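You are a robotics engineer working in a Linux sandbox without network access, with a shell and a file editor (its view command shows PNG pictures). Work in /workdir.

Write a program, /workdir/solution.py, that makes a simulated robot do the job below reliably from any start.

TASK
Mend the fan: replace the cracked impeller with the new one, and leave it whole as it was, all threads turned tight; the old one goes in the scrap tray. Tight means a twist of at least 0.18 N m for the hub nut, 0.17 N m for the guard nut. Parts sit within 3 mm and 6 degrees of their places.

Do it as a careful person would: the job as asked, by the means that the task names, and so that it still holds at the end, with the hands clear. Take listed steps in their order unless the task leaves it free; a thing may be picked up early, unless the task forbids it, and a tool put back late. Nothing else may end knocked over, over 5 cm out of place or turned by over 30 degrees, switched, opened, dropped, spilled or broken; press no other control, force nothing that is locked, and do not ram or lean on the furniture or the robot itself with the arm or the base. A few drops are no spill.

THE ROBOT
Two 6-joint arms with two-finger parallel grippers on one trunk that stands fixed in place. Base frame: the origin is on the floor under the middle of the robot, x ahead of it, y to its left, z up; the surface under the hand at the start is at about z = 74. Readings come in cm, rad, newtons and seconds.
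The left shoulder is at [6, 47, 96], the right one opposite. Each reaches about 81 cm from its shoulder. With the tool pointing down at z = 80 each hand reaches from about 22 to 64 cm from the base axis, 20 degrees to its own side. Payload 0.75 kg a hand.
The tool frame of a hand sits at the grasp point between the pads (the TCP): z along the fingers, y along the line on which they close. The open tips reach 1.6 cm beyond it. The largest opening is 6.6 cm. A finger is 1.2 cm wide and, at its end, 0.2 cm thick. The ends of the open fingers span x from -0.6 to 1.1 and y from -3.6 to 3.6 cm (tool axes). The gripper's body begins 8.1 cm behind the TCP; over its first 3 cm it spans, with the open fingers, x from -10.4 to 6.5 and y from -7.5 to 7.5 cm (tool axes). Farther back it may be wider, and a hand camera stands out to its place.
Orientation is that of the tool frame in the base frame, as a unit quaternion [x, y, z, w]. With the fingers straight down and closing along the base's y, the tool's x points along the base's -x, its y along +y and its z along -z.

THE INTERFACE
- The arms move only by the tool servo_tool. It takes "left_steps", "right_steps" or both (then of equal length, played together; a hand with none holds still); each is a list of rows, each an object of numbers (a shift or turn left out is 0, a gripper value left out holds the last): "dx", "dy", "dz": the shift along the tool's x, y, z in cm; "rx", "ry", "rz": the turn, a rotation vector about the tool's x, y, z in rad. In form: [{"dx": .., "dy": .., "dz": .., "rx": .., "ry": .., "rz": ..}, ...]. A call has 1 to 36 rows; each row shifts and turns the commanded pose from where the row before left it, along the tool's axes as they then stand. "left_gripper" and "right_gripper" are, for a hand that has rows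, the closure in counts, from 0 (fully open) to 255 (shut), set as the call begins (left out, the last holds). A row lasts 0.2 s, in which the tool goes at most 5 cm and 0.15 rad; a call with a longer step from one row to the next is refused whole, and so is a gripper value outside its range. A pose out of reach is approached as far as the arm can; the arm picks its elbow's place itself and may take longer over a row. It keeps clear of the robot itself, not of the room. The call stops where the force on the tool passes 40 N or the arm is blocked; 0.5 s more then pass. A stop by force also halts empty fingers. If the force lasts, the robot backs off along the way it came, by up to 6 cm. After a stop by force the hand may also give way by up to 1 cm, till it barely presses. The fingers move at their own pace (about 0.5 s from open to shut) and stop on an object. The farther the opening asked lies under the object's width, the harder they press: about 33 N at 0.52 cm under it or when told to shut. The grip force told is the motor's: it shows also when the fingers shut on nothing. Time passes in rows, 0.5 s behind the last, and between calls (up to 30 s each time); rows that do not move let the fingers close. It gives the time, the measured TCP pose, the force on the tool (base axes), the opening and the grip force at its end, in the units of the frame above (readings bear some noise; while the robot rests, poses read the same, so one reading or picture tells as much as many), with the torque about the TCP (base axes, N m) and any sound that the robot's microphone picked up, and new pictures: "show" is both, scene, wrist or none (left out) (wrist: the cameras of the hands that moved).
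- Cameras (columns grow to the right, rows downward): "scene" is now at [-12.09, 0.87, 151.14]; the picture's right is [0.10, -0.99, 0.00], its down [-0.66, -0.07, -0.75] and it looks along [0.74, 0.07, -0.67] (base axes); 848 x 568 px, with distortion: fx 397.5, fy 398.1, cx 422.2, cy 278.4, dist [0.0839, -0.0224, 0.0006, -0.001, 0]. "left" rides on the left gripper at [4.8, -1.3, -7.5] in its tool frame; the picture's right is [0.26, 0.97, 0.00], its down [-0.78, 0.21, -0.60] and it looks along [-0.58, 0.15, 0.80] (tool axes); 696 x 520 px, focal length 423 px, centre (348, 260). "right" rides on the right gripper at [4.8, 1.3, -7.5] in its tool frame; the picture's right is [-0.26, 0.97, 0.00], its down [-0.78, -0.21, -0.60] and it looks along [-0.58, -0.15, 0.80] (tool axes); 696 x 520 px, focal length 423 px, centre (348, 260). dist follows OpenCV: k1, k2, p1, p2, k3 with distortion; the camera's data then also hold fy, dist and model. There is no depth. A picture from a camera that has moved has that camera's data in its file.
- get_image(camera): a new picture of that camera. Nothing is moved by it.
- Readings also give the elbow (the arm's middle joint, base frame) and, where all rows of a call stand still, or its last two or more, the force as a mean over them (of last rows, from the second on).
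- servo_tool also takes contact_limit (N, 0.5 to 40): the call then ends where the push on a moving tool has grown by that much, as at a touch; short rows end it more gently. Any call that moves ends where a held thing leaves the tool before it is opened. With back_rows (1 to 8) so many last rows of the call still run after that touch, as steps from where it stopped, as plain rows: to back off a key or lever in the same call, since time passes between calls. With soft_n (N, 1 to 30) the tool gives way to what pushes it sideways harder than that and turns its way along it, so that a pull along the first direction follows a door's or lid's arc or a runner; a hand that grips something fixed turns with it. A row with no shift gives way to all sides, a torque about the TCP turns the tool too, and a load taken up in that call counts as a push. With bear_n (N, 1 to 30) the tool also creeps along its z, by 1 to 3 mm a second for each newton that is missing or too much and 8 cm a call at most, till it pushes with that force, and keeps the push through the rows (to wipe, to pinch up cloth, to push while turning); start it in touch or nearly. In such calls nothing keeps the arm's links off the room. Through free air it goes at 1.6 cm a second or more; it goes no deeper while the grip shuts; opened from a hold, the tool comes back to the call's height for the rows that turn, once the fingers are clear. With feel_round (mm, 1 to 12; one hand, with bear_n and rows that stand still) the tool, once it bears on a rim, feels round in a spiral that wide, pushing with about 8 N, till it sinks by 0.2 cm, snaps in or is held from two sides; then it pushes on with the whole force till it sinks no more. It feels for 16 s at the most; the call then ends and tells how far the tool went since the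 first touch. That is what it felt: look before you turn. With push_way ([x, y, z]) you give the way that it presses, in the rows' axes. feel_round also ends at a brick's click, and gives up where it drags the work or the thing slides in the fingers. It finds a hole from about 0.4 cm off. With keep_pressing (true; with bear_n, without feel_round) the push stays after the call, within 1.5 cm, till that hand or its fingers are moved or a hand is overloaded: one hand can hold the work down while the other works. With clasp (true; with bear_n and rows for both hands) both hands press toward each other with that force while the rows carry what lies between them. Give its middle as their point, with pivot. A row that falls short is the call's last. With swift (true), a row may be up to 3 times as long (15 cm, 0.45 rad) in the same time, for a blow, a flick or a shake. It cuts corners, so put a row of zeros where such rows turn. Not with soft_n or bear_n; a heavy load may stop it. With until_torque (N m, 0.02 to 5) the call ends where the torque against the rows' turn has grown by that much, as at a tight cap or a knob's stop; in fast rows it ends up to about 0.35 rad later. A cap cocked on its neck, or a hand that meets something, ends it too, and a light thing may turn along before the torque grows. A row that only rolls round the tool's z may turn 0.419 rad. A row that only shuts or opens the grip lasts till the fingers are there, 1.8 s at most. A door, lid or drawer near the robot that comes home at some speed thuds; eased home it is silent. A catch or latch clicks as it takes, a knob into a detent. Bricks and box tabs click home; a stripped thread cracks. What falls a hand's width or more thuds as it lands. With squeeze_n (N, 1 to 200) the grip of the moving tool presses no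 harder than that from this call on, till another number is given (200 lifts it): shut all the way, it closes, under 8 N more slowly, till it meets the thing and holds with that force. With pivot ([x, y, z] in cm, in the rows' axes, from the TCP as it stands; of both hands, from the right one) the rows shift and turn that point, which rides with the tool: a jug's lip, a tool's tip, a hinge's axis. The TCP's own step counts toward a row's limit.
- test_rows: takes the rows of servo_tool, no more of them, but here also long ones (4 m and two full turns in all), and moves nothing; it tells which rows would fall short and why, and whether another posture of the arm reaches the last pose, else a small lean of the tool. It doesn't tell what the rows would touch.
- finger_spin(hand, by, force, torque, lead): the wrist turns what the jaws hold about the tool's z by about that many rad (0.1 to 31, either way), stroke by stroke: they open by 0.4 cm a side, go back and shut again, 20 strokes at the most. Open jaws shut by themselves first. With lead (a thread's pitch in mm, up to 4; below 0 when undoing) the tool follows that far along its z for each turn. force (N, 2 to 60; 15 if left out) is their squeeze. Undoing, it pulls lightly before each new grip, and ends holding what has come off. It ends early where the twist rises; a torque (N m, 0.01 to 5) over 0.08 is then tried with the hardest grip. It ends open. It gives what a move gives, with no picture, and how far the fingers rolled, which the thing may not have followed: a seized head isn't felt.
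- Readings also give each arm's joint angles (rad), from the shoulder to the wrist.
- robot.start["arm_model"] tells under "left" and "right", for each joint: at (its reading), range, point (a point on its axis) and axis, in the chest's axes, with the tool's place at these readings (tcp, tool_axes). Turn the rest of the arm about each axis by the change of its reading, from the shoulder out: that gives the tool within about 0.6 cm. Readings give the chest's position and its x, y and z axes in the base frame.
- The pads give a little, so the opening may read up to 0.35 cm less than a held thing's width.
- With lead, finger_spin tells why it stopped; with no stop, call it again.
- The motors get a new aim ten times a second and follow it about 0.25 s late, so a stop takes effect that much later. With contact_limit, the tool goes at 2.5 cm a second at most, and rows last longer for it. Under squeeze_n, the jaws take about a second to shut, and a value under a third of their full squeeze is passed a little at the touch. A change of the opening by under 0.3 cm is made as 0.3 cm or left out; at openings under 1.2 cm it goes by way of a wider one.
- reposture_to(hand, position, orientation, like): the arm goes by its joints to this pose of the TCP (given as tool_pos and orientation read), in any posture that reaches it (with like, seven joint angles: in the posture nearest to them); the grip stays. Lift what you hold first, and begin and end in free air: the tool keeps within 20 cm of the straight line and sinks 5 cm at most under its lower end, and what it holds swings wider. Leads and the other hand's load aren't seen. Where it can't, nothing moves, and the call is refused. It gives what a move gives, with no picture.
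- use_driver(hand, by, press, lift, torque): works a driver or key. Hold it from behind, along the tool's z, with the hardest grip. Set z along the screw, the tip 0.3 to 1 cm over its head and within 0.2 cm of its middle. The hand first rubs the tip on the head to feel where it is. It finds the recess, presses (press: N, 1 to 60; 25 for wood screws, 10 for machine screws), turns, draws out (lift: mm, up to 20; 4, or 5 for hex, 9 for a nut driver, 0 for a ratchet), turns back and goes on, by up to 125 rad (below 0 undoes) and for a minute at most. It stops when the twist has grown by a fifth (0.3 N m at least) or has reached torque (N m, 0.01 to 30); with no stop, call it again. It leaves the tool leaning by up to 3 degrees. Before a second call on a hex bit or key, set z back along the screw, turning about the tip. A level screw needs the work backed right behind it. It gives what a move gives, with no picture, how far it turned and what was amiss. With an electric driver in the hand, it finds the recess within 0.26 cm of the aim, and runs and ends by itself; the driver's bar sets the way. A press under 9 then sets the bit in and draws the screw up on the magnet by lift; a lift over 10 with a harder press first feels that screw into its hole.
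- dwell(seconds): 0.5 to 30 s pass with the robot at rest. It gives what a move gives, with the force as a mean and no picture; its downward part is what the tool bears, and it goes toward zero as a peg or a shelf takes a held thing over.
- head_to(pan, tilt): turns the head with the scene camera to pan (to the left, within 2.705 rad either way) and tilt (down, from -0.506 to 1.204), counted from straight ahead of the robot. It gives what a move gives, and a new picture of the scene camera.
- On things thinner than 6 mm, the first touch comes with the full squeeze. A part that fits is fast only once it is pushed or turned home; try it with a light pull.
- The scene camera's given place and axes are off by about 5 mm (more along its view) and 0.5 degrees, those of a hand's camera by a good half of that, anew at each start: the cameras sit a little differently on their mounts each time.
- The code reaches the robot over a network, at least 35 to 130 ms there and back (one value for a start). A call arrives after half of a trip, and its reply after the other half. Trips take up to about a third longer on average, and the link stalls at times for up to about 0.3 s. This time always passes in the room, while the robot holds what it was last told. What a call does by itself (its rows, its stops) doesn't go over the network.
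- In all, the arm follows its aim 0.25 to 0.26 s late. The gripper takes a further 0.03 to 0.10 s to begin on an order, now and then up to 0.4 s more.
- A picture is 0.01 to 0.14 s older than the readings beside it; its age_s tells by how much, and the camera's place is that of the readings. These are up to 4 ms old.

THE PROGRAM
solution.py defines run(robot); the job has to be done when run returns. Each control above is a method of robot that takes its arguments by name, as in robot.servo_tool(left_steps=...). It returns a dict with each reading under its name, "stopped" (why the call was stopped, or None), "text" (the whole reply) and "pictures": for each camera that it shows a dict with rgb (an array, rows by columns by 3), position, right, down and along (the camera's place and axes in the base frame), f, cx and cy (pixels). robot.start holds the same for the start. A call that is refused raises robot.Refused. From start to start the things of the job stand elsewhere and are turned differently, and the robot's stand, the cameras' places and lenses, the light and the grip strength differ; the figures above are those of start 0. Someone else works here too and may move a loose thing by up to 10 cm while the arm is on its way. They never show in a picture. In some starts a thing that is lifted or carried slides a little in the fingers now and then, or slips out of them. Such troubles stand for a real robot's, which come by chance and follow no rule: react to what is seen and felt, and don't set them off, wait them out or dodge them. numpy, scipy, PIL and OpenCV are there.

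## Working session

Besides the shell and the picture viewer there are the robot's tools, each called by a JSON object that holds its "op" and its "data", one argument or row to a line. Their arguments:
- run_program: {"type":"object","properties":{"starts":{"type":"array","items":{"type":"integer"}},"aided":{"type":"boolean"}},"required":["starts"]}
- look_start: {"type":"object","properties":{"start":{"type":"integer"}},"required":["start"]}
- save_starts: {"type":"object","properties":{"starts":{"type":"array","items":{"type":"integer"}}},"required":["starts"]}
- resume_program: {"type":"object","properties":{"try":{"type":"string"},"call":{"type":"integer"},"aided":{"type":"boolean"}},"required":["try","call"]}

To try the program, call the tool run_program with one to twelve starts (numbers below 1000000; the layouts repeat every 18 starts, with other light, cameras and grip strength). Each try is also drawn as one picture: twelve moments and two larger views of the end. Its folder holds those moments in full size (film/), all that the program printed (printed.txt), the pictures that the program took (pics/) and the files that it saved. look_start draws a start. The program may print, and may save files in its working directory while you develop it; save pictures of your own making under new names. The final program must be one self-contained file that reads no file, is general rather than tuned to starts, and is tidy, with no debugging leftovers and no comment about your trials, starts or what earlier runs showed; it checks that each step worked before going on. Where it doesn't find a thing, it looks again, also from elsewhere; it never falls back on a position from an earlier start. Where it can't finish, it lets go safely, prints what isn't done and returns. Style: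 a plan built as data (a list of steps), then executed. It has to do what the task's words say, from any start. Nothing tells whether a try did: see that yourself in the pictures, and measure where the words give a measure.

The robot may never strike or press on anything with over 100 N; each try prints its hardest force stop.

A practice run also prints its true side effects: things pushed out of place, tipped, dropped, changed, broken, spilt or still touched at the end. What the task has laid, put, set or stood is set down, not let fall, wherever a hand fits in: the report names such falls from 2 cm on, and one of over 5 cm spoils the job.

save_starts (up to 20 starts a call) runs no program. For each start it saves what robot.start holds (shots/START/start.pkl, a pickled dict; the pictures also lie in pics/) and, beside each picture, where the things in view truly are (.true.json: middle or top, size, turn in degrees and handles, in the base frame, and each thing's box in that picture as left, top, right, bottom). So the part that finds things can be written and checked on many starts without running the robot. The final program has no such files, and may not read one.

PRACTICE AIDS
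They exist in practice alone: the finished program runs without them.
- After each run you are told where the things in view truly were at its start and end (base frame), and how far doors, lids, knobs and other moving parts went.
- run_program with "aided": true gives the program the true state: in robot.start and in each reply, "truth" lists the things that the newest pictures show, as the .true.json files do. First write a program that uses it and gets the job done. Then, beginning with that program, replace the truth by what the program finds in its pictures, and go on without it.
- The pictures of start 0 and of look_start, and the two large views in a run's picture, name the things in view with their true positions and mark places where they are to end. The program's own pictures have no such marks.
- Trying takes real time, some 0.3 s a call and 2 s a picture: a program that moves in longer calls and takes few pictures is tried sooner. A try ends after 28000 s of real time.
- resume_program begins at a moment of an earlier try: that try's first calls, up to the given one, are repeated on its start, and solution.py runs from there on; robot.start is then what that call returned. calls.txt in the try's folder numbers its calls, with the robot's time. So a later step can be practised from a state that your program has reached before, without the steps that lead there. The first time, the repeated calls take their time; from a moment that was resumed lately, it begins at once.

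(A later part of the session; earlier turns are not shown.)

```bash
cd /workdir && cat src/p7_job.py
```

```text
# ---------------------------------------------------------------- the job

THREAD = 6 * TURN - 3 * DEGREE       # from where a thread takes to where its nut bears
# A guard nut's neck has eight corners. Near the seat they jam on the spoke beside it unless the guard lies away from that nut,
# and one seated nut clamps the guard. So each nut is started at such an angle that it has its last corner behind it
# a little short of the seat, and there it waits until the guard has been centred between all three.
CORNERS, START_ANGLE, WAIT_ANGLE = TURN / 8, 18 * DEGREE, 36 * DEGREE
CATCH_RANGE, WAITS = 280 * DEGREE, (12.5 * DEGREE, 21 * DEGREE)     # the slack within which a nut may jam, and may wait
TIGHT = 0.31                         # N m as read at the wrist, whose friction is part of the reading
ROCKING_SLIDE = 4.5                  # how far the fan slides when its guard is rocked
HUB_BORE = pose((-0.11, 0, 0))       # where the held hub nut's bore lies from the middle of its outline
LEANING_ROLL = 2.7                   # the wrist's roll at which a leaning hand has its camera on top
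TRIES = 8


class Job(Bench):
    def __init__(self, robot):
        super().__init__(robot)
        self.home = self.charted_tray = None
        self.jams = 0
        self.aside = 0.5                                     # where a nut first touches its stud, by turns to either side

    # ---- getting ready

    def calibrate(self):
        for hand in (self.right, self.left):
            self.rest(hand)
            hand.calibrate()

    def take_stock(self):
        view, self.new.pose = self.seek(spot_impeller, "new impeller")
        self.tray = spot_tray(view)
        if self.tray is None:
            self.tray = self.seek(spot_tray, "scrap tray")[1]

    def make_room(self, rocking=None):
        """Draws the fan to where the arms reach it, with room for it to slide when the guard is rocked away from a nut."""
        view, seen = self.seek(spot_fan, "fan")
        self.fan, self.free = seen, free_table(view, seen)
        self.backdrop = backdrop(self.free | (distance_from(self.new.pose[:3, 3]) < 12) | (distance_from(self.tray[:3, 3]) < 17))
        self.find_fan(self.left)
        self.skew = (self.fan - seen)[:3, 3]
        if length(self.skew[:2]) > 4:
            raise Trouble("the fan has been moved")
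        self.home = self.fan if self.home is None else self.home
        slide = None if rocking is None else -ROCKING_SLIDE * (seen @ post(rocking))[:3, 0]
        shift = working_shift(self.free, seen, (self.left.shoulder - self.skew[:2], self.right.shoulder), slide)
        self.draw_fan(self.fan[:3, 3] + shift, 0.9)

    # ---- work at the guard's knob

    def straddle_knob(self, bearings, tips=13.4):
        hand = self.left
        bearing = min(bearings, key=lambda a: abs(hand.roll_at(hand.over(self.fan @ spin(a), tips))))
        self.travel(hand, hand.over(self.fan @ spin(bearing), 15.8), GUARD.gape)
        self.sight_fan(hand, 45, turns=(-0.05, 0, 0.05))
        hand.settle(hand.over(self.fan @ spin(bearing), 15.0), 0.2)
        self.sight_fan(hand)
        hand.settle(hand.over(self.fan @ spin(bearing), tips), 0.12, 3)

    def grip_knob(self, bearings):
        """Grips the knob; gives the commanded pose and the tool's place."""
        hand = self.left
        self.straddle_knob(bearings)
        hand.grip(0)
        self.check_grip(hand, self.guard)
        return hand.aim, hand.tool[:3, 3]

    def leave_knob(self, base, start):
        hand = self.left
        for _ in range(2):
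            moved = (hand.tool[:3, 3] - start) * [1, 1, 0]
            hand.play(hand.way(pose(moved) @ base, 0.7))
        self.fan = pose(moved) @ self.fan
        hand.grip(GUARD.gape)
        hand.shift((0, 0, 3), 1.5)
        self.sight_fan(hand, 45, turns=(-0.1, -0.05, 0, 0.05, 0.1))

    def draw_fan(self, goal, within):
        hand = self.left
        for attempt in range(4):
            if length((goal - self.fan[:3, 3])[:2]) < within * (1 + attempt / 2):
                return
            base, start = self.grip_knob(np.arange(6) * TURN / 6)
            by = goal - self.fan[:3, 3]
            for _ in range(30):
                moved = hand.tool[:3, 3] - start
                rest = (by - moved) * [1, 1, 0]
                if length(rest) < 0.3 or length(((hand.aim - base)[:3, 3] - moved)[:2]) > 5:
                    break
                hand.shift(rest * min(1, 1.8 / length(rest)) + UP * np.clip(0.03 * (hand.force[2] + 2), -0.3, 0.3), 0.6)
            self.leave_knob(base, start)
        raise Trouble("the fan doesn't slide")

    def rock_guard(self, k):
        """Walks the guard away from a nut that still clamps it."""
        hand = self.left
        base, start = self.grip_knob((k * THIRD, k * THIRD + np.pi))
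        axes = (self.fan @ post(k))[:3, :3]
        for _ in range(3):
            away = axes[:, 0] @ (hand.tool[:3, 3] - start) - 2.5
            for side, up in ((0, 0), (1.2, 1.3), (0, 0), (-1.2, 1.3)):
                hand.play(hand.way(pose(axes @ (away, side, up)) @ base, 0.7))
                hand.grip(0)
        hand.play(hand.way(pose(axes @ (away, 0, 0)) @ base, 0.7))
        self.leave_knob(base, start)

    def push_guard(self, k, sense=-1):
        """Pushes the unclamped guard away from a nut or towards it, with one finger on its knob."""
        hand = self.left
        self.straddle_knob((k * THIRD + np.pi / 2, k * THIRD - np.pi / 2), 13.5)
        base, start, away = hand.aim, hand.tool[:3, 3], sense * (self.fan @ post(k))[:3, 0]
        for push in np.arange(0.3, 2.8, 0.3):
            hand.play([pose(push * away) @ base])
            if (hand.tool[:3, 3] - start) @ away > 1.05:
                break
        hand.play([pose(push * share * away) @ base for share in (0.6, 0.3, 0.2)])
        hand.shift((0, 0, 4))

    def wind_guard(self, sense):
        """Twists the knob and leads it round in circles the other way: the guard rolls between the nuts until it bears on all three."""
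        hand, rows = self.left, np.arange(36)
        base, start = self.grip_knob(np.arange(6) * TURN / 6)
        radii, twists = np.interp(rows, (-1, 2, 22, 35), (0, 1.4, 1.4, 0)), np.interp(rows, (-1, 2, 35), (0, 0.08, 0.16))
        hand.play(3 * [pose(radii[i] * spin(-sense * i * TURN / 9)[:3, 0]) @ base @ spin(-sense * twists[i]) for i in rows])
        self.leave_knob(hand.aim, start)

    # ---- turning nuts

    def grip_height(self, nut):
        """The tips stay over the guard's wires."""
        return max(nut.tips, 12.1 - nut.place[2, 3]) if nut.kind is GUARD_NUT else nut.tips

    def straddle(self, nut, roll):
        hand = self.left
        self.travel(hand, hand.over(self.fan @ nut.place, 4, roll), nut.gape)
        self.sight_fan(hand, 45, turns=(-0.05, 0, 0.05))
        nut.pose = self.fan @ nut.place
        self.centre(hand, nut, nut.top + 0.55, 0.2, roll)
        self.centre(hand, nut, self.grip_height(nut), 0.15, roll)

    def release(self, nut):
        self.left.grip(nut.gape)
        self.sight(self.left, nut)
        self.left.shift((0, 0, 3.5))

    def regrip(self, nut, roll):
        hand = self.left
        rise = (self.grasp(hand, nut, self.grip_height(nut)) - hand.tool)[2, 3]
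        hand.roll(roll, np.clip(rise, -0.1, 0.1), nut.gape)
        self.centre(hand, nut, self.grip_height(nut), 0.22, roll, there=True)

    def stroke(self, nut, by, shut=True):
        """Turns a nut anticlockwise by this much, following its thread; gives the twist against that."""
        hand, before = self.left, self.left.wrist
        hand.roll(hand.roll_at(hand.aim) - by, PITCH * by / TURN, 0 if shut else None)
        self.check_grip(hand, nut)
        by, twist = before - hand.wrist, -np.sign(by) * hand.torque[2]
        nut.angle += by
        nut.pose = nut.pose @ pose((0, 0, PITCH * by / TURN), (0, 0, by))
        return twist

    def creep(self, nut, goal, limit):
        """Turns a gripped nut to an angle in small steps, unless it stalls or the twist passes a limit; gives the greatest twist of late."""
        hand, sense = self.left, np.sign(goal - nut.angle)
        twists, stalled = [0.0], 0
        while sense * (goal - nut.angle) > DEGREE and twists[-1] < limit and stalled < 9:
            if sense * hand.wrist < 0.05 - ROLL_LIMIT:
                self.regrip(nut, sense * ROLL_LIMIT)
                hand.grip(0)
            before = nut.angle
            careful = twists[-1] > 0.15 or abs(nut.slack) < 15 * DEGREE or limit < 0.3
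            twists.append(self.stroke(nut, sense * min(0.06 if careful else 0.16, sense * (goal - nut.angle)), False))
            if max(twists[-2:]) > 0.22 and nut.kind is GUARD_NUT:     # the pads may slip: go by the ridges
                nut.angle = before + 0.6 * (nut.angle - before)
                self.sight(hand, nut, 0)
            nut.twists.append((nut.angle, twists[-1]))
            moves = sense * (nut.angle - before) > 0.02 and nut.kind is GUARD_NUT
            stalled = stalled + 1 if twists[-1] > 0.2 and not moves else 0
        return max(twists[-9:])

    def spin_to(self, nut, goal):
        """Turns a straddled nut, clear of its seat, to an angle by whole strokes; ends with it gripped."""
        hand, sense = self.left, np.sign(goal - nut.angle)
        while sense * (goal - nut.angle) > 10 * DEGREE:
            if ROLL_LIMIT + sense * hand.wrist < 0.3:
                self.regrip(nut, sense * ROLL_LIMIT)
            if self.stroke(nut, sense * min(sense * (goal - nut.angle), ROLL_LIMIT + sense * hand.roll_at(hand.aim))) > 0.3:
                raise Trouble("the %s turns hard" % nut.name)

    def slacken(self, k):
        hand, nut = self.left, self.nuts[k]
        for _ in range(5):
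            self.straddle(nut, ROLL_LIMIT)
            if nut.slack < CATCH_RANGE:
                hand.grip(0)
                self.creep(nut, nut.snug + CATCH_RANGE, np.inf)
            if nut.slack > CATCH_RANGE - 2 * DEGREE:
                self.spin_to(nut, nut.snug + 1.8 * TURN)
                return self.release(nut)
            self.release(nut)
            self.make_room(k)
            self.rock_guard(k)
        raise Trouble("a guard nut stays caught")

    def unscrew(self, nut):
        hand = self.left
        if not nut.fitted:
            return
        self.straddle(nut, ROLL_LIMIT)
        if nut.slack < 0.5:
            hand.grip(0)
            self.creep(nut, nut.snug + 0.5, np.inf)
        self.spin_to(nut, nut.snug + 6.3 * TURN)
        while nut.slack < 10 * TURN:
            if hand.opening > nut.width + 0.3:
                hand.grip(0)
            if self.lift(hand, nut, 2.4, 0.3, 6):
                return
            self.spin_to(nut, nut.angle + 1.9 * ROLL_LIMIT)
        raise Trouble("the %s doesn't come off" % nut.name)

    def take_off_nut(self, k):
        nut = self.hub_nut if k is None else self.nuts[k]
        self.unscrew(nut)
        self.park(nut)

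    # ---- guard and impellers off

    def take_off_guard(self):
        hand, part = self.left, self.guard
        if part.fitted:
            self.bearing = min(np.pi + np.arange(3) * THIRD, key=lambda a: abs(hand.roll_at(hand.over(self.fan @ spin(a), 15))))
            self.travel(hand, hand.over(self.fan @ spin(self.bearing), 17), part.gape)
            self.sight_fan(hand, 45, turns=(-0.05, 0, 0.05))
            part.pose = self.fan @ part.seat
            self.pick(hand, part, height=2.8, step=0.4)
        self.park(part)

    def place_in_tray(self, held):
        T = lifted(self.tray, D.tray_floor)
        return T @ spin(self.handy_turn(self.right, self.old, T, held, LEANING_ROLL)[1])

    def find_tray(self):
        """The head finds the tray; the empty hand then looks at it from the posture in which it will bring the impeller."""
        hand, charted = self.right, self.seek(spot_tray, "scrap tray")[1]
        if hand.load:
            self.tray = pose((charted - self.charted_tray)[:3, 3]) @ self.tray
        else:
            self.tray, held = charted, self.coming_hold(hand, self.old)
            self.travel(hand, lifted(self.place_in_tray(held), 9) @ inverse(held), WIDEST)
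            view = hand.look()
            guess = spot_tray(view)
            fits = [refine([(view, tray)], (charted if guess is None else guess) @ spin(turn), (1, 1, 0.5, 0.03, 0.03, 0.1), (16, 12, 8, 4, 3, 2))
                    for turn in (0, TURN / 4)]
            self.tray = found(best(fits), "scrap tray")
        self.charted_tray = charted

    def take_off_impeller(self):
        hand, part, fan = self.right, self.old, self.fan
        lean = self.usual_grip(hand, part)[1]
        try:
            self.travel(hand, hand.over(fan, 16, lean=lean), part.gape)
            view = self.sight_fan(hand, 90, turns=(-0.1, -0.05, 0, 0.05, 0.1), lifts=(-1, 0, 1))
            part.pose = best(refine([(view, impeller)], self.fan @ part.seat @ spin(turn), (0.2, 0.2, 0.2, 0.005, 0.005, 0.1))
                             for turn in np.arange(0, TURN / 5, 0.06)).pose
        finally:
            self.fan = fan                                   # it stays as the left arm reads it
        self.pick(hand, part, lean=lean, height=7.2, step=0.8)

    def scrap_impeller(self):
        hand, part = self.right, self.old
        self.rest(self.left)
        if part.fitted:
            part.pose = self.fan @ part.seat
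        elif part.astray:
            self.hunt(hand, part)
        self.find_tray()
        if part.fitted:
            self.take_off_impeller()
        self.take(hand, part)
        T = self.place_in_tray(hand.held)
        self.travel(hand, lifted(T, 7) @ inverse(hand.held))
        self.sight_load(hand)
        hand.poise(lifted(T, 4.6) @ inverse(hand.held), 0.3)
        hand.lower(7.5, 0.3, 6)
        self.sight_load(hand)
        lying = inverse(T) @ hand.tool @ hand.held
        if lying[2, 3] > 1.3 or lying[2, 2] < 0.98:
            raise Trouble("the cracked impeller doesn't get down into the tray")
        self.let_go(hand)
        part.hold = None

    # ---- putting parts on

    def feel_for(self, T, hole, doubt, bite):
        """Taps about the tool's pose T, where a miss has left the best chance, until the load sinks onto its stud; gives that place."""
        hand, misses = self.left, [0.0]
        places = np.stack(np.meshgrid(*[np.linspace(-4, 4, 81) * doubt] * 2), -1)
        chance = (1 + (places ** 2).sum(2) / 6 / doubt ** 2) ** -3
        for _ in range(15):
            aim = places.reshape(-1, 2)[ndimage.gaussian_filter(chance, 8 * hole / doubt).argmax()]
            reached = aim + hand.tap(pose(np.r_[aim, 0]) @ T)[:2]
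            if hand.force[2] < 3.5:
                hand.lower(bite + 0.3, max(0.1, bite / 5), 3, T[:3, :3] @ hand.held[:3, :3] @ -UP)
            height = (hand.tool - T)[2, 3]
            if height < max(np.median(misses), 0) - bite:
                return pose(np.r_[reached, 0]) @ T
            misses.append(height)
            chance *= 1 - 0.9 / (1 + (np.linalg.norm(places - reached, axis=2) / hole) ** 6)
        raise Trouble("the %s doesn't find its place" % hand.load.name)

    def push_home(self, part):
        """Lowers the load along its studs or shaft, and lets go once it is seen to lie on its seat."""
        hand, seat = self.left, self.fan @ part.seat
        holes = np.array([post(k)[:3, 3] for k in range(3)]) * (part is self.guard)
        for _ in range(7):
            hand.lower(6, 0.3, 4, -seat[:3, 2])
            self.sight_load(hand)
            lying = inverse(seat) @ hand.tool @ hand.held
            if np.linalg.norm((apply(lying, holes) - holes)[:, :2], axis=1).max() > 0.6:
                break
            if lying[2, 3] < 0.35 and lying[2, 2] > np.cos(0.045):
                part.fitted = True
                return self.let_go(hand)
            hand.wiggle()
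        raise Trouble("the %s doesn't go home" % part.name)

    def bring(self, part, top, gap, doubt):
        """Holds a part with a gap over the top of its studs or shaft; gives the tool's pose for the first tap.

        The part will hide the fan, so the empty hand first looks at that from the same posture.
        """
        hand = self.left

        def goals(held):
            turn = 0 if part is self.guard else self.handy_turn(hand, part, self.fan @ part.seat, held, LEANING_ROLL)[1]
            return lambda height, held: self.fan @ pose((0, 0, top + height), (0, 0, turn)) @ inverse(held)

        self.rest(self.right)
        self.recover(part)
        if hand.load is not part:
            held = self.coming_hold(hand, part)
            goal = goals(held)
            self.travel(hand, goal(3.5, held), part.gape)
            self.sight_fan(hand, 60, turns=(-0.05, 0, 0.05))
            hand.poise(goal(gap, held), 0.2)
            self.sight_fan(hand)
            self.take(hand, part)
        goal = goals(hand.held)
        self.travel(hand, goal(4, hand.held))
        self.sight_load(hand)
        hand.poise(goal(gap, hand.held))
        self.sight_load(hand)
        self.sight_fan(hand, 18, doubt)
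        return goal(0.25, hand.held)

    def fit_impeller(self):
        if not self.new.fitted:
            self.feel_for(self.bring(self.new, D.shaft_top, 1.2, (0.2, 0.2, 0.1, 0.004, 0.004, 0.02)), 0.12, 0.2, 0.9)
            self.push_home(self.new)

    def fit_guard(self):
        if not self.guard.fitted:
            self.feel_for(self.bring(self.guard, D.stud_top, 0.9, (0.15, 0.15, 0.05, 0.003, 0.003, 0.01)), 0.08, 0.13, 0.8)
            self.push_home(self.guard)

    def follow_load(self, nut):
        """Keeps count of a nut's angle while it may still roll between the pads."""
        with suppress(Trouble):
            self.sight_load(self.left)
        nut.pose = self.left.tool @ self.left.held
        nut.angle += wrap(heading(inverse(self.fan @ nut.seat) @ nut.pose) - nut.angle)

    def start_thread(self, nut):
        """Sets a nut on its stud, gives it a turn, and tries with a pull whether the thread has taken."""
        hand, on_post = self.left, nut.kind is GUARD_NUT
        self.recover(nut)
        self.take(hand, nut)
        top = nut.seat @ pose((0, 0, (D.stud_top if on_post else D.shaft_top) - nut.seat[2, 3]))
        self.travel(hand, hand.carrying(self.fan @ top @ pose((0, 0, 5)), -2.8))
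        self.sight_load(hand)
        self.sight_fan(hand, 45, turns=(-0.05, 0, 0.05))
        angle = heading(inverse(self.fan @ top) @ hand.carrying(self.fan @ top, -2.82) @ hand.held)
        angle -= (angle - START_ANGLE - nut.corner) % CORNERS * on_post

        def goal(height):
            return self.fan @ top @ pose((0, 0, height), (0, 0, angle)) @ inverse(hand.held)

        hand.poise(goal(3.5), 0.15)
        view = self.sight_fan(hand, 18, NEAR_DOUBT)
        if on_post:
            rise = pose((0, 0, D.stud_top))
            fit = locate(view, stud, self.fan @ top @ inverse(rise), (0.15, 0.15, 0.001, 1e-4, 1e-4, 1e-4), 9)
            top = inverse(self.fan) @ fit.pose @ rise if fit.support > 0.4 else top
        hand.poise(goal(0.6))
        self.sight_load(hand)
        if abs(hand.held[0, 3] + PAD_MIDDLE[0, 3]) > 0.3:
            self.park(nut)
            raise Trouble("the %s had slid in the fingers" % nut.name)
        self.sight_fan(hand, 18, NEAR_DOUBT)
        # A touch beside the hole gives the height, and with it the depth that the picture left in doubt.
        self.aside = -self.aside
        T = goal(0)
        hand.poise(T @ pose((0, self.aside, -0.45)), 0.15)
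        if not hand.lower(1.5, 0.1, 3):
            raise Trouble("the %s doesn't touch its stud" % nut.name)
        ray = (T @ hand.mount)[:3, 3] - (T @ hand.held)[:3, 3]
        T = pose(ray * (hand.tool - T)[2, 3] / ray[2]) @ T @ (np.eye(4) if on_post else HUB_BORE)
        for _ in range(3):
            T = self.feel_for(T, 0.06, 0.11, 0.12)
            self.follow_load(nut)
            if abs(wrap(nut.angle - angle)) < 3 * DEGREE or not on_post:
                break
            T = T @ spin(wrap(nut.angle - angle))
        nut.snug = nut.angle - THREAD
        nut.wait = np.clip((nut.corner + WAIT_ANGLE - nut.snug) % CORNERS, WAITS[0] + DEGREE, WAITS[1])
        for share in (1 / 3, 1 / 2, 1):
            self.stroke(nut, share * (hand.roll_at(hand.aim) - ROLL_LIMIT), False)
            self.follow_load(nut)
        if not hand.pull(2.1, 0.3, 6):
            raise Trouble("the thread of the %s hasn't taken" % nut.name)
        hand.load, nut.fitted = None, True
        self.release(nut)

    def screw_on(self, k):
        """Screws a nut on to short of where it can catch."""
        nut = self.hub_nut if k is None else self.nuts[k]
        if not nut.fitted:
            self.start_thread(nut)
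        self.straddle(nut, -ROLL_LIMIT)
        strokes = (nut.slack - CATCH_RANGE) // (2 * ROLL_LIMIT)
        self.spin_to(nut, nut.angle - max(strokes, 0) * 1.99 * ROLL_LIMIT)
        self.release(nut)

    def set_nut(self, nut, slack, limit=np.inf, tight=0.0):
        """Turns a nut that is near its seat to a slack, unless the twist passes a limit, and on until it is tight; gives the twist."""
        self.straddle(nut, np.sign(slack - nut.slack) * ROLL_LIMIT)
        self.left.grip(0)
        if slack < CATCH_RANGE < nut.slack:
            self.spin_to(nut, nut.snug + CATCH_RANGE)
        twist = self.creep(nut, nut.snug + slack, limit)
        if twist < tight - 0.02:
            twist = self.creep(nut, nut.snug - 2 * TURN, tight)
        self.release(nut)
        return twist

    def tighten_hub_nut(self):
        twist = self.set_nut(self.hub_nut, -2 * TURN, TIGHT + 0.04)
        if twist < TIGHT - 0.02:
            raise Trouble("the hub nut doesn't get tight")
        print("hub nut tight: %.2f N m" % twist)

    def drive_home(self, nut):
        """Tells whether a guard nut got tight: on its seat the twist rises gently, on a corner all at once."""
        nut.twists = []
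        firm = self.set_nut(nut, -14 * DEGREE, 0.45, TIGHT) > TIGHT - 0.05
        gentle = np.mean([twist for angle, twist in nut.twists if 4.5 * DEGREE < angle - nut.angle < 16 * DEGREE] or 0) > 0.12
        if nut.slack > -9.5 * DEGREE:
            return False
        if gentle:
            nut.snug = min(nut.snug, nut.angle + 18 * DEGREE)
        nut.counted = nut.counted and gentle
        return firm and gentle

    def unclamp_guard(self):
        for nut in sorted(self.nuts, key=lambda nut: nut.wait):
            if nut.slack < nut.wait - 1.5 * DEGREE:
                self.set_nut(nut, nut.wait)

    def jammed(self, nut, back):
        """Frees a nut from a corner. As the guard didn't give way, it sat wedged, or a waiting nut clamped it."""
        self.set_nut(nut, max(nut.slack + back, nut.wait))
        for other in self.nuts:
            if other is not nut and other.slack < CORNERS and (nut.slack > 2 * CORNERS or back < 0):
                other.wait = np.clip(other.wait + (2, -4, 2)[self.jams % 3] * DEGREE, *WAITS)
                self.set_nut(other, other.wait)
        self.wind_guard(-1)
        self.count_jam()

    def count_jam(self):
        self.jams += 1
        for nut in self.nuts:
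            nut.counted = nut.counted and self.jams != 4
        raise Trouble("a guard nut jammed")

    def raise_guard_nuts(self):
        """Turns the nuts back to where they can't jam."""
        self.unclamp_guard()
        if all(nut.slack < CORNERS for nut in self.nuts):
            self.wind_guard(-1)
        for k, nut in reversed(list(enumerate(self.nuts))):
            if nut.slack < CATCH_RANGE - 10 * DEGREE:
                self.push_guard(k)
                self.set_nut(nut, CATCH_RANGE)
                if nut.slack < CATCH_RANGE - 10 * DEGREE:
                    self.jammed(nut, -12 * DEGREE)

    def feel_corners(self, k):
        """Has a neighbour clamp the guard close to a nut, which then jams just short of a corner."""
        nut, clamp = self.nuts[k], self.nuts[k - 1]
        self.raise_guard_nuts()
        self.push_guard(k, 1)
        self.drive_home(clamp)
        if self.set_nut(nut, 2 * CORNERS, 0.24) < 0.24:
            raise Trouble("the corners of a guard nut can't be felt")
        nut.corner = nut.angle - 5 * DEGREE
        self.set_nut(nut, CATCH_RANGE)
        self.set_nut(clamp, CATCH_RANGE)

    def order_corners(self):
        """Feels for the corners of any nut that has lost count of them, and starts it anew on its thread."""
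        for k, nut in list(enumerate(self.nuts)) * 3:
            if not nut.fitted:
                self.screw_on(k)
            if not nut.counted and all(other.fitted for other in self.nuts):
                self.feel_corners(k)
                self.unscrew(nut)
                nut.counted = True
                self.screw_on(k)

    def tighten_guard_nuts(self):
        self.order_corners()
        self.unclamp_guard()
        for k, nut in enumerate(self.nuts):
            if nut.slack > nut.wait + 4 * DEGREE:
                self.push_guard(k)
                self.set_nut(nut, nut.wait, 0.45)
                if nut.slack > nut.wait + 4 * DEGREE:
                    self.jammed(nut, 12 * DEGREE)
        self.wind_guard(1)
        short = [nut for nut in self.nuts if not self.drive_home(nut)]
        if short:
            for nut in self.nuts:
                nut.wait = np.clip(nut.wait - (0.5 if nut in short else 2) * DEGREE, *WAITS)
            self.count_jam()
        print("guard nuts tight:", ", ".join("%.2f N m at %.0f degrees past the seat" % (max(twist for _, twist in nut.twists), -nut.slack / DEGREE)
                                             for nut in self.nuts))

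    def put_fan_back(self):
        self.draw_fan(self.home[:3, 3], 1.5)
        if abs(wrap(heading(self.fan) - heading(self.home))) > 0.4:
            raise Trouble("the fan stands turned")

    def stand_clear(self):
        for hand in (self.right, self.left):
            self.rest(hand)

    # ---- carrying out the plan

    def back_off(self, afresh):
        """Gets the hands free of the work and looks at the fan again; for a fresh start the load is set down."""
        for part in self.loose(self.left.load or self.right.load):
            part.astray = part.astray or part.hold is not None
        for hand in (self.left, self.right):
            hand.lag = np.zeros(6)
            if not hand.load and hand.opening < WIDEST - 1.2:
                hand.grip(hand.opening + 0.9)
            if hand.tool[2, 3] < TABLE + 19:
                hand.shift((0, 0, min(6, TABLE + 20 - hand.tool[2, 3])), 1)
        if self.left.load and afresh:
            self.park(self.left.load)
        if self.fan is not None and not self.left.load and not self.right.load:
            self.rest(self.right)
            self.find_fan(self.left)

    def unload(self, hand):
        if hand.load and hand.lower(30, 0.4, 6):
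            self.let_go(hand)

    @staticmethod
    def attempt(step, *arguments):
        try:
            step(*arguments)
            return True
        except Exception as trouble:
            print("trouble:", trouble)
            return False

    def carry_out(self, plan):
        for number, (text, step, *arguments) in enumerate(plan):
            for failures in range(1, TRIES + 1):
                if self.attempt(step, self, *arguments):
                    break
                self.attempt(self.back_off, failures % 2 == 0)
            else:
                for hand in (self.right, self.left):
                    self.attempt(self.unload, hand)
                    self.attempt(self.rest, hand)
                print("not done:", "; ".join(text for text, *_ in plan[number:]))
                return
        print("done: the fan is mended")


PLAN = [
    ("find the hand cameras' places", Job.calibrate),
    ("find the new impeller and the tray", Job.take_stock),
    ("draw the fan within reach", Job.make_room, 2),
    ("slacken the second guard nut", Job.slacken, 1),
    ("slacken the first guard nut", Job.slacken, 0),
    ("rock the guard away from the third nut", Job.rock_guard, 2),
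    ("slacken the third guard nut", Job.slacken, 2),
    ("draw the fan between the arms", Job.make_room),
    *[("take off guard nut %d" % (k + 1), Job.take_off_nut, k) for k in range(3)],
    ("take off the guard", Job.take_off_guard),
    ("take off the hub nut", Job.take_off_nut, None),
    ("put the cracked impeller in the scrap tray", Job.scrap_impeller),
    ("fit the new impeller", Job.fit_impeller),
    ("screw on the hub nut", Job.screw_on, None),
    ("tighten the hub nut", Job.tighten_hub_nut),
    ("fit the guard", Job.fit_guard),
    *[("screw on guard nut %d" % (k + 1), Job.screw_on, k) for k in range(3)],
    ("tighten the guard nuts", Job.tighten_guard_nuts),
    ("put the fan back in its place", Job.put_fan_back),
    ("take the hands clear", Job.stand_clear),
]


def run(robot):
    Job(robot).carry_out(PLAN)
```

```bash
cd /workdir && cat src/p4_hand.py; grep -n "def discs" -A32 src/p2_vision.py; grep -n "def tumbled" -A28 src/p2_vision.py
```

```text
# ---------------------------------------------------------------- an arm with its hand

JOINTS = [0, 1, 3, 4, 5, 6]                                  # the third reading is a dummy
STICTION = np.array([6, -13, 10, 8, 8, 9]) * 1e-3            # rad that a joint trails by; signs keep the wiggle small
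GREATEST_LAG = np.array([1.6, 1.2, 2.4, 0.06, 0.06, 0.06])   # how far the command may be set off from where the tool is wanted
WIDEST = 6.6
ROLL_LIMIT = 2.88


class Trouble(Exception):
    """A step didn't work."""


class OutOfReach(Trouble):
    pass


def camera_pose(picture):
    return pose(picture["position"], np.stack([picture[axis] for axis in ("right", "down", "along")], 1))


class Hand:
    def __init__(self, robot, side):
        self.robot, self.side = robot, side
        model = robot.start["arm_model"][side]
        chest = pose(robot.start["chest position"], np.array(robot.start["chest axes"]).T)
        self.zero = np.array(model["at"])[JOINTS]
        self.points = apply(chest, np.array(model["point"])[JOINTS])
        self.axes = np.array(model["axis"])[JOINTS] @ chest[:3, :3].T
        self.axes /= np.linalg.norm(self.axes, axis=1)[:, None]
        self.rest = chest @ pose(model["tcp"], np.array(model["tool_axes"]).T)
        self.roll_sense = np.sign(self.axes[5] @ self.rest[:3, 2])
        self.shoulder = self.points[0, :2]
        self.read(robot.start)
        self.aim, self.lag = self.tool, np.zeros(6)
        self.load, self.held = None, None                    # the loose part in the fingers, and its pose in the tool's frame
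        self.mount = inverse(self.tool) @ camera_pose(robot.start["pictures"][side])

    def read(self, reply):
        side = self.side
        self.joints = np.array(reply[side + "_joint angles"])[JOINTS]
        self.tool = pose(reply[side + "_tool_pos"], Rotation.from_quat(reply[side + "_orientation"]).as_matrix())
        self.force, self.torque = np.array(reply[side + "_wrist_force"]), np.array(reply[side + "_torque"])
        self.opening, self.wrist = reply[side + "_opening"], self.roll_sense * self.joints[5]
        self.latest = None                                   # the picture taken since

    def forward(self, joints):
        """The tool's pose at these joint angles, and how it changes with each of them."""
        T, axes, points = np.eye(4), [], []
        for axis, point, angle in zip(self.axes, self.points, joints - self.zero):
            axes.append(T[:3, :3] @ axis)
            points.append(apply(T, point))
            T = T @ pose(point, axis * angle) @ pose(-point)
        T = T @ self.rest
        return T, np.r_[np.cross(axes, T[:3, 3] - points).T, np.transpose(axes)]

    def solve(self, T):
        """Joint angles for a pose of the tool."""
        joints = self.joints.copy()
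        for _ in range(60):
            now, slope = self.forward(joints)
            step = np.linalg.lstsq(slope, difference(T, now), rcond=None)[0]
            joints += step * min(1, 0.4 / (np.abs(step).max() + 1e-12))
            if np.abs(step).max() < 1e-5:
                joints[5] = wrap(joints[5])
                return joints
        raise OutOfReach("a place is out of the %s arm's reach" % self.side)

    def outward(self, T):
        way = np.r_[T[:2, 3] - self.shoulder, 0]
        return way / length(way)

    def reaches(self, T, spare=1.0):
        try:
            self.solve(pose(spare * self.outward(T)) @ T)
        except OutOfReach:
            return False
        return True

    def within_reach(self, T, spare=1.0):
        """T, drawn towards the shoulder as far as it has to be."""
        for _ in range(30):
            if self.reaches(T, spare):
                break
            T = pose(-self.outward(T)) @ T
        return T

    def roll_at(self, T):
        """The wrist's roll at a pose, counted about the tool's z."""
        return self.roll_sense * self.solve(self.within_reach(T, 0))[5]

    def rolled(self, T, roll):
        """The same place and lean as T, with the wrist at this roll."""
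        return T @ spin(roll - self.roll_at(T))

    def over(self, T, tips, roll=None, lean=None):
        """The tool on the z axis of pose T with its tips at some height.

        It is turned like T, or has the wrist at a roll, or leans outward with the camera on top.
        """
        tool = T @ pose((0, 0, tips))
        if lean is not None:
            out = self.outward(T)
            tool = tool @ spin(np.arctan2(out[1], out[0]) + 0.35 - heading(T))
        tool = tool @ DOWNWARD @ tip(lean or 0) @ pose((0, 0, -FINGER_TIP))
        return tool if roll is None else self.rolled(tool, roll)

    def carrying(self, T, roll):
        """The upright tool's pose that puts its round load at T, turned so that the wrist is at this roll."""
        for _ in range(3):
            T = T @ spin(self.roll_at(T @ inverse(self.held)) - roll)
        return T @ inverse(self.held)

    def strain(self, T):
        """How ill a pose and the way down to it suit the arm: 0 if well, and endless if they can't be had."""
        try:
            joints = np.array([self.solve(P) for P in (pose(self.outward(T)) @ T, T, self.within_reach(lifted(T, 12)))])
        except OutOfReach:
            return np.inf
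        swivel, bend, roll = joints[:, 3:].T
        if np.abs(roll).max() > ROLL_LIMIT or np.ptp(roll) > 1.5 or np.abs(swivel).max() > 1.3 or bend.min() < 0.25 or bend.max() > 2.1:
            return np.inf
        return 2 * max(0.6 - bend.min(), 0)

    def lean_for(self, T, tips):
        """The least lean with which the tips get to this height over T."""
        for lean in np.arange(0, 0.66, 0.05):
            if self.reaches(self.over(T, tips, lean=lean), 1.5):
                return lean
        raise OutOfReach("a part lies out of the %s arm's reach" % self.side)

    def play(self, poses, width=None):
        """Runs the commanded pose through these poses, and sees to it that the arm isn't stopped and keeps its load."""
        for first in range(0, len(poses), 36):
            rows, aim = [], self.aim
            for T in poses[first:first + 36]:
                step, aim = inverse(aim) @ T, T
                rows.append(dict(zip(("dx", "dy", "dz", "rx", "ry", "rz"), map(float, np.r_[step[:3, 3], rotvec(step)]))))
            order = {self.side + "_steps": rows}
            if width is not None:
                order[self.side + "_gripper"] = int(round(255 * (1 - width / WIDEST)))
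            reply = self.robot.servo_tool(**order)
            self.read(reply)
            self.aim = self.tool if reply["stopped"] else aim
            if self.load and (self.opening < 0.5 or "left the tool" in (reply["stopped"] or "")):
                part, self.load = self.load, None
                part.pose, part.astray = self.tool @ self.held, True
                raise Trouble("the %s slipped out of the fingers" % part.name)
            if reply["stopped"]:
                raise Trouble("the %s arm was stopped: %s" % (self.side, reply["stopped"]))

    def way(self, T, step=3.5, first=None):
        """Poses on the straight way from the commanded pose to T, the wrist rolling within its range."""
        first = self.aim if first is None else first
        rolls = self.roll_at(first), self.roll_at(T)
        start = first @ spin(-rolls[0])
        change = difference(T @ spin(-rolls[1]), start)
        turn = length(change[3:]) + abs(rolls[1] - rolls[0])
        count = int(np.ceil(max(length(change[:3]) / step, turn / 0.14, 1)))
        return [nudged(start, change * t) @ spin(np.interp(t, (0, 1), rolls)) for t in np.arange(1, count + 1) / count]

    def move(self, T, width=None):
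        self.play(self.way(nudged(T, self.lag)), width)

    def shift(self, by, step=3.5):
        self.play(self.way(pose(by) @ self.aim, step))

    def travel(self, T, height, width=None):
        """Goes to T by way of a safe height."""
        here, goal = nudged(self.aim, -self.lag), self.within_reach(T)
        stations = [self.within_reach(lifted(P, height - P[2, 3])) for P in (here, goal) if P[2, 3] < height - 0.5]
        poses = []
        for station in stations + [goal]:
            poses += self.way(nudged(station, self.lag), first=poses[-1] if poses else None)
        self.play(poses, width)

    def grip(self, width):
        self.play([self.aim], width)

    def roll(self, to, rise=0.0, width=None):
        """Rolls the wrist; with a width, the fingers go there first."""
        angle = to - self.roll_at(self.aim)
        count = int(np.ceil(abs(angle) / 0.41 + 1e-6))
        self.play([self.aim @ pose((0, 0, -rise * t), (0, 0, angle * t)) for t in np.arange(width is None, count + 1) / count], width)

    def learn(self, miss):
        self.lag = np.clip(self.lag + miss, -GREATEST_LAG, GREATEST_LAG)

    def settle(self, T, within=0.1, tries=2):
        """Brings the read pose to T: a dying wiggle frees the joints from their friction, and what is left is corrected."""
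        slope = self.forward(self.solve(T))[1]
        for _ in range(tries):
            goal = nudged(T, self.lag)
            self.play(self.way(goal) + [nudged(goal, slope @ STICTION * 1.5 * (1 - 0.08 * i) * (-1) ** i) for i in range(10)] + [goal])
            miss = difference(T, self.tool)
            if self.force[2] > 14 and miss[2] < -0.3:
                raise Trouble("the %s hand bears on something" % self.side)
            self.learn(miss)
            if length(miss[:3]) < within and length(miss[3:]) < 0.012:
                break

    def wiggle(self):
        slope = self.forward(self.joints)[1]
        self.play([nudged(self.aim, slope @ STICTION * 1.3 * (1 - 0.08 * i) * (-1) ** i) for i in range(10)] + [self.aim])

    def run_up(self, T):
        """A step back from T, from which each joint comes in the way that it goes on turning when the tool sinks."""
        slope = self.forward(self.solve(T))[1]
        sinking = np.linalg.solve(slope, np.r_[-UP, 0, 0, 0])
        return -2.6 * slope @ (np.where(np.abs(sinking) > 0.001, np.sign(sinking), 1) * np.abs(STICTION))

    def poise(self, T, within=0.08, tries=3):
        """Brings the read pose to T so that the tool can sink from there without swerving."""
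        back = self.run_up(T)
        for _ in range(tries):
            goal = nudged(T, self.lag)
            self.play(self.way(nudged(goal, back)) + [nudged(goal, back * t) for t in (1, 0.75, 0.5, 0.25, 0)])
            miss = difference(T, self.tool)
            self.learn(miss * (1 if length(miss[:3]) > 0.25 else 0.5))
            if length(miss[:2]) < within and abs(miss[2]) < 0.25:
                break

    def tap(self, T):
        """Lifts off and comes down gently on T, and a little farther; gives where the tool got to from T."""
        back, goal = self.run_up(T), nudged(T, self.lag)
        self.play([lifted(self.aim, z) for z in (1, 2, 2)] + [nudged(lifted(goal, 0.4), back * t) for t in (1, 1, 0.7, 0.4, 0.15, 0)]
                  + [lifted(goal, z) for z in np.linspace(0.22, -0.25, 5)])
        miss = difference(T, self.tool)
        self.learn(0.4 * miss * [1, 1, 0, 0, 0, 1])
        return -miss[:3]

    def lower(self, depth, step, force, down=-UP):
        """Sinks step by step until the tool bears on something; tells whether it does."""
        free = self.force[2]
        for _ in range(int(round(depth / step))):
            self.shift(step * down)
            if self.force[2] - free > force:
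                return True
            free = min(free, (free + self.force[2]) / 2 + 0.5)
        return False

    def pull(self, height, step, force, up=UP):
        """Rises step by step; if that takes force, it goes back and tells that the thing in the fingers is fast."""
        start = self.aim
        for _ in range(int(round(height / step))):
            self.shift(step * up, 0.4)
            if self.force[2] < -force:
                self.play(self.way(start, 0.4))
                return True
        return False

    def picture(self):
        if self.latest is None:
            self.latest = self.robot.get_image(camera=self.side)["pictures"][self.side]
        return self.latest

    def look(self):
        view = View(self.picture(), self.tool @ self.mount)
        mask_fingers(view, self.tool, self.opening)
        return view

    def look_past_load(self):
        view = self.look()
        for hull in self.load.hulls if self.load else ():
            view.mask(view.project(apply(self.tool @ self.held, hull)))
        return view

    def calibrate(self):
        """Finds where the camera sits on the hand, from the fingers' outlines at two openings."""
        sights = []
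        for width in (WIDEST, 2.4):
            self.grip(width)
            sights.append((View(self.picture(), np.eye(4)), mounted(inverse(self.mount), fingers(self.opening))))
        spread = (0.3, 0.3, 0.3, 0.006, 0.006, 0.006)
        starts = search(*sights[0], [pose((0, 0, z)) for z in (-0.5, -0.25, 0, 0.25, 0.5)], 45, keep=5)
        fit = best(refine(sights, T, spread, prior=np.eye(4)) for T in starts)
        if fit.support < 0.8:
            raise Trouble("the %s camera doesn't show the fingers clearly" % self.side)
        self.mount = self.mount @ inverse(fit.pose)


199:def discs(view):
200-    """The even, round patches of a picture: the middle of each, and its longer radius."""
201-    blurred = cv2.GaussianBlur(view.tone, (0, 0), 1.0)
202-    rough = np.sqrt(sum(cv2.Sobel(blurred, -1, *order) ** 2 for order in ((1, 0), (0, 1))).mean(2)) / 8
203-    found = []
204-    for level in (0.04, 0.06, 0.09, 0.13, 0.2):
205-        even = cv2.morphologyEx(np.uint8(rough < level), cv2.MORPH_OPEN, cv2.getStructuringElement(cv2.MORPH_ELLIPSE, (5, 5)))
206-        for contour in cv2.findContours(even, cv2.RETR_LIST, cv2.CHAIN_APPROX_NONE)[0]:
207-            if 60 < len(contour) < 500:
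208-                middle, axes, _ = cv2.fitEllipse(contour)
209-                oval = abs(cv2.contourArea(contour) - np.pi / 4 * np.prod(axes)) < 0.03 * np.prod(axes) and max(axes) < 3 * min(axes)
210-                if oval and all(length(other - middle) > 3 for other, _ in found):
211-                    found.append((np.array(middle), max(axes) / 2 + 2.5))
212-    return found
213-
214-
215-def rank(view, edges, poses):
216-    """How well an outline runs along the picture's edges and wires, at each of many poses."""
217-    slope = (cv2.Sobel(view.tone, -1, 1, 0) + 1j * cv2.Sobel(view.tone, -1, 0, 1)) / 8
218-    grain, energy = (ndimage.gaussian_filter(x.mean(2), 2.0) for x in (slope ** 2, np.abs(slope) ** 2))
219-    grain = -grain / (energy + 0.02) * (view.masked == 0)
220-    scores = []
221-    for some in np.array_split(poses, len(poses) // 500 + 1):
222-        pixels, ahead = (view.project(points @ some[:, :3, :3].transpose(0, 2, 1) + some[:, None, :3, 3])
223-                         for points in (edges.points, edges.points + 0.01 * edges.tangents))
224-        x, y = np.moveaxis(np.clip(np.round(pixels).astype(int), 0, np.array(grain.shape[::-1]) - 1), -1, 0)
225-        scores.append((grain[y, x] * np.exp(-2j * np.angle((ahead - pixels) @ (1, 1j)))).real @ edges.weight)
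226-    return np.concatenate(scores)
227-
228-
229-def scatter(view, edges, poses, span, jitter):
230-    """The best few poses of a search by chance; poses makes them from rows of numbers, which lie within a span."""
231-    chance = np.random.default_rng(0)
253:def tumbled(view, shape, top, place):
254-    """Fits a shape that may be tilted in any way; the middle of its top, at this height over its foot, shows at a place."""
255-    def poses(x):                                            # tilt (2), heading, distance, shift (3)
256-        T = np.tile(np.eye(4), (len(x), 1, 1))
257-        T[:, :3, :3] = (Rotation.from_rotvec(x[:, :3] * (1, 1, 0)) * Rotation.from_rotvec(x[:, :3] * UP)).as_matrix()
258-        T[:, :3, 3] = place + x[:, 3:4] * (place - view.camera[:3, 3]) + x[:, 4:] - top * T[:, :3, 2]
259-        return T
260-
261-    starts = scatter(view, shape(200 * UP), poses, (1.2, 1.2, np.pi, 0.15, 0.1, 0.1, 0.1), (0.07, 0.07, 0.2, 0.02, 0.07, 0.07, 0.07))
262-    return best(refine([(view, shape)], T, (1, 1, 1, 0.1, 0.1, 0.1)) for T in starts)
263-
264-
265-# ---------------------------------------------------------------- the hand's fingers and camera
266-
267-FINGER_TIP = 1.755
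268-
269-
270-def finger_edges(opening):
271-    """For each finger: the two corners of its tip, and the directions in which its edges run back."""
272-    for side in (-1, 1):
273-        y = side * (opening / 2 - 0.01)
274-        yield (np.array([0.727, y, FINGER_TIP]), np.array([-0.251, y, FINGER_TIP]), np.array([0, side * 0.213, 0]),
275-               np.array([0.207, side * 0.419, -1]), np.array([-0.343, side * 0.092, -1]))
276-
277-
278-def fingers(opening):
279-    parts = []
280-    for front, back, thickness, outer, rear in finger_edges(opening):
281-        parts += [line(front, back, 16), line(back + 0.1 * rear, back + 2 * rear, 25),
```

```bash
cd /workdir && cat dev/mv.py dev/replay.py dev/st.py; cat /tmp/t5.py; cat /tmp/t6.py; ls; ls runs 2>/dev/null | tail -20
```

```text
"""mv.py RUN:n,n,.. ... : pictures of dev runs (n or s = the last scene picture)"""
import sys; sys.path.insert(0,'/workdir/dev')
from pv import *
ims=[]
for a in sys.argv[1:]:
    run,ns=a.split(':'); want=[int(x) for x in ns.split(',') if x!='s']; last=None
    for n,nm,kw,r in stream(run):
        if r.get('pictures'):
            if nm=='head_to' and (last is None or n-last[0]>6): last=(n,r)
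            if n in want: ims.append(('%s %d'%(run[9:],n),list(r['pictures'].values())[0]))
    if 's' in ns.split(','): ims.append(('%s %d'%(run[9:],last[0]),last[1]['pictures']['scene']))
o=[]
for l,p in ims:
    im=cv2.imdecode(p['rgb'],1)[:,:,::-1]
    o.append(cv2.resize(im[100:490,150:672] if im.shape[1]>700 else im,(522,390)))
mont(o,'/workdir/v/a.png',3,1,[l for l,_ in ims])
"""offline replay of a recorded try from one of its checkpoints, with the code in src/"""
import sys,os,glob,pickle,cv2,numpy as np
sys.path.insert(0,'/workdir/dev')
from pv import stream
from mont import mont
class Diverged(BaseException): pass
def events(run):
    return [(n,nm,kw,r) for n,nm,kw,r in stream(run) if nm!='note']
def decode(r):
    r=dict(r)
    if r.get('pictures'): r['pictures']={c:dict(p,rgb=cv2.imdecode(p['rgb'],1)) for c,p in r['pictures'].items()}
    return r
class Replay:
    class Refused(Exception): pass
    def __init__(s,E,n,stop=1e9):
        s.E,s.n,s.stop=E,n,stop;s.start=decode(E[0][3]);s.truth=None
        if len(s.start.get('pictures') or {})<3: s.start['pictures']={c:p for e in E[1:4] for c,p in decode(e[3])['pictures'].items()}
    def note(s,*a): pass
    def __getattr__(s,name):
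        def call(**kw):
            if s.n+1>=len(s.E) or s.E[s.n+1][1]!=name or s.n>=s.stop: raise Diverged('call %d: %s'%(s.n+1,name))
            s.n+=1;r=decode(s.E[s.n][3])
            if r.get('pictures'): s.truth=r.get('truth')
            return r
        return call
def module(src=None):
    G={'__name__':'sol'}
    text=open(src).read().replace('\nRESUME, STOP = ','\nRESUME, STOP = None, None #') if src else '\n\n'.join(open(f).read() for f in sorted(glob.glob('/workdir/src/p[1-9]*.py')))+'\nRESUME=STOP=None\n'+open('/workdir/dev/wrap.py').read()
    open('/tmp/sol.py','w').write(text);exec(compile(text,'/tmp/sol.py','exec'),G);return G
def restore(G,run,state,E=None,stop=1e9,quiet=True,base=0):
    E=E or events(run);first,n,st=pickle.load(open('/workdir/runs/%s/%s'%(run,state),'rb'))
    S=G['_S'];S['robot']=robot=Replay(E,n-base,stop-base);S['f']=open(os.devnull,'w') if quiet else sys.stdout;S['base']=base;S['depth']=0
    S['job']=job=G['Job'](robot)
    for o,d in zip(G['_owners'](job),st): o.__dict__.update({k:G['_unpack'](v,job) for k,v in d.items()})
    return job,first
def states(run,step): return sorted((os.path.basename(f) for f in glob.glob('/workdir/runs/%s/state_%02d_*.pkl'%(run,step))),key=lambda f:int(f[9:-4]))
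def do(G,job,i):
    t,step,*a=G['PLAN'][i]
    try: getattr(job,step.__name__)(*a)
    except (Diverged,G['Trouble']) as e: return e
def draw(v,items,k=1,g=0.7,crop=None):
    im=cv2.resize((255*(v.rgb[:,:,::-1]/255.)**g).astype(np.uint8),None,fx=k,fy=k,interpolation=cv2.INTER_CUBIC)
    for n,(shape,T) in enumerate(items):
        for u in v.trace(shape,T)[1]: cv2.circle(im,tuple(np.round(((u+.5)*k-.5)*8).astype(int)),7,[(0,255,0),(0,255,255),(255,0,255)][n%3],-1,cv2.LINE_AA,3)
    if crop: im=im[int(crop[0]*k):int(crop[1]*k),int(crop[2]*k):int(crop[3]*k)]
    return im
"""an offline Job for a layout, with things placed by hand"""
exec(open('/workdir/dev/fo.py').read())
import pickle
class R0:
    def __init__(s,n): s.start=pickle.load(open('/workdir/shots/%d/start.pkl'%(n%18),'rb'))
def bench(n,run=None):
    job=Job(R0(n)); p=job.robot.start['pictures']['scene']
    if run:
        f=sorted(glob.glob(f'/workdir/runs/{run}/pics/*_scene.png'))[2]; p=dict(json.load(open(f[:-4]+'.json')),rgb=cv2.imread(f)[:,:,::-1].copy())
    v=undistorted(p); job.fan=spot_fan(v); job.tray=spot_tray(v); job.new.pose=spot_impeller(v); job.free=free_table(v,job.fan)
    job.backdrop=backdrop(job.free|(distance_from(job.new.pose[:3,3])<12)|(distance_from(job.tray[:3,3])<17))
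    job.view=v
    return job
def lay(part,x,y,T=np.eye(4),floor=74):
    T=pose((x,y,0))@T@pose(-1.3*UP*part.is_nut); part.pose=lifted(T,floor-min(apply(T,h)[:,2].min() for h in part.hulls)); part.fitted=False
exec(open('/workdir/dev/st.py').read())
import time
rng=np.random.default_rng(0); t=time.time(); n=0; pts=[]
for s in (9,10,1,4):
    job=bench(s); h=job.left
    job.fan=pose((35,10,74))@spin(heading(job.fan)); job.new.fitted=True; job.old.fitted=False; job.old.pose=lifted(job.tray,.4)
    for p in job.nuts[1:]: p.fitted=False; p.pose=pose((0,0,0))
    job.nuts[0].fitted=False; job.nuts[0].pose=pose((0,0,0))
    for p in job.nuts[1:]: p.pose=job.parking_spot(p)
    nut=job.nuts[0]; res=[]
    for i in range(45):
        x,y=rng.uniform(28,70),rng.uniform(5,65); tilt=rng.choice([1.19,1.62,np.pi,0],p=[.4,.35,.15,.1])
        if job.relief(nut)[cells((x,y))]>job.floor+.1 or not job.free[cells((x,y))]: continue
        lay(nut,x,y,spin(rng.uniform(0,6.28))@tip(tilt)); n+=1
        try:
            job.choose_grip(h,nut); k=0 if nut.hold is None or abs(nut.hold[2,1])<.01 else 1
        except Trouble: k=2
        res.append(k)
        if k: print('tw' if k==1 else 'NONE','%.0f,%.0f t%.1f reach %.0f fan %.0f'%(x,y,tilt,np.hypot(x-6,y-47),np.hypot(x-35,y-10)),end='; ')
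    print('\n',s,np.bincount(res,minlength=3))
print((time.time()-t)/n)
exec(open('/workdir/dev/st.py').read())
import time
ims=[]
for n,ns,xy,which in ((45,(913,915),(52,31.6),'hub'),(118,(855,),(69,22.7),'nut'),(118,(853,855),(69,22.7),'nut')):
    run='061_start%d'%n; M=mount(run); job=bench(n,run); h=job.left; h.mount=M
    job.fan=pose((34,9,74))@spin(heading(job.fan)); job.new.fitted=True; job.old.fitted=False; job.old.pose=lifted(job.tray,.4)
    for p in job.nuts: lay(p,0,0)
    nut=job.hub_nut if which=='hub' else job.nuts[0]; lay(nut,*xy); vs=[view(run,k,M,6.6) for k in ns]
    job.look_round=lambda *a:iter(vs); job.tall0=job.tall
    print('suspects',[[S[:3,3] for S in job.suspects(v,nut)] for v in vs],job.tall[cells(xy)])
    t=time.time(); T=job.inspect(h,nut,pose((*xy,74))); print(n,None if T is None else (apply(T,1.3*UP),T[:3,2]),time.time()-t)
    if T is None: continue
    nut.pose=T; job.choose_grip(h,nut); G=nut.pose@nut.hold; print(' grip z',G[:3,2],'x',G[:3,0],'lean rel',nut.hold[:3,2],'depth',intrusion(job.relief(nut),G,4))
    v=vs[-1]; u=v.project(T[:3,3]).astype(int); ims.append(draw(v,[(nut.outlines[1],T)],4,crop=(u[1]-50,u[1]+50,u[0]-50,u[0]+50)))
v=view(run,872,M,4.0); nut.hold=np.eye(4); f=locate(v,nut.shape,T,(1,1,1,.05,.05,.1),75,(0,),(-1,0,1)); print(f.support,apply(f.pose,1.3*UP),f.pose[:3,2])
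u=v.project(f.pose[:3,3]).astype(int); ims.append(draw(v,[(nut.outlines[1],f.pose)],2,crop=(u[1]-130,u[1]+70,u[0]-100,u[0]+100)))
cv2.imwrite('v/a.png',np.hstack([cv2.resize(i,(400,400)) for i in ims]))
dev
mk.sh
mk2.sh
pics
runs
shots
solution.py
src
src_053
src_056
src_058
src_059
src_061
src_062
src_062pre
src_old
start0
v
061_start47
061_start51
061_start55
061_start57
061_start62
061_start66
061_start68
061_start71
062_start72
062_start73
062_start74
062_start75
062_start76
062_start77
062_start78
062_start79
062_start80
062_start81
062_start83
062_start84
```

```bash
cd /workdir && python3 dev/mv.py 062_start79:597,599 062_start83:612,614 062_start72:1322,1324 && cat dev/fo.py
```

```text
"""offline views of a final-build run (camera poses from the json files)"""
import sys,json,glob; sys.path.insert(0,'/workdir/dev')
import numpy as np, cv2
exec(''.join(open(f).read()+'\n' for f in sorted(glob.glob('/workdir/src/p[1-9]*.py'))))
from replay import draw
np.set_printoptions(precision=2,suppress=True,linewidth=200)
def picture(run,n):
    f=glob.glob(f'/workdir/runs/{run}/pics/{int(n):03d}_left.png')[0]; j=json.load(open(f[:-4]+'.json'))
    return dict(j,rgb=cv2.imread(f)[:,:,::-1].copy())
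r,a=np.array([0.26,0.97,0]),np.array([-0.58,0.15,0.80]); r/=length(r); a-=r*(a@r); a/=length(a)
M0=pose((4.8,-1.3,-7.5),np.c_[r,np.cross(a,r),a])
def mount(run):
    ns=sorted(int(f.split("/")[-1].split("_")[0]) for f in glob.glob(f"/workdir/runs/{run}/pics/*_left.png"))[1:3]
    sights=[(View(picture(run,n),np.eye(4)),mounted(inverse(M0),fingers(w))) for n,w in zip(ns,(6.59,2.4))]
    starts=search(*sights[0],[pose((0,0,z)) for z in (-.5,-.25,0,.25,.5)],45,keep=5)
    fit=best(refine(sights,T,(0.3,0.3,0.3,0.006,0.006,0.006),prior=np.eye(4)) for T in starts)
    return M0@inverse(fit.pose)
def view(run,n,M,opening):
    p=picture(run,n); tool=camera_pose(p)@inverse(M0); v=View(p,tool@M); mask_fingers(v,tool,opening); v.tool=tool; return v
```

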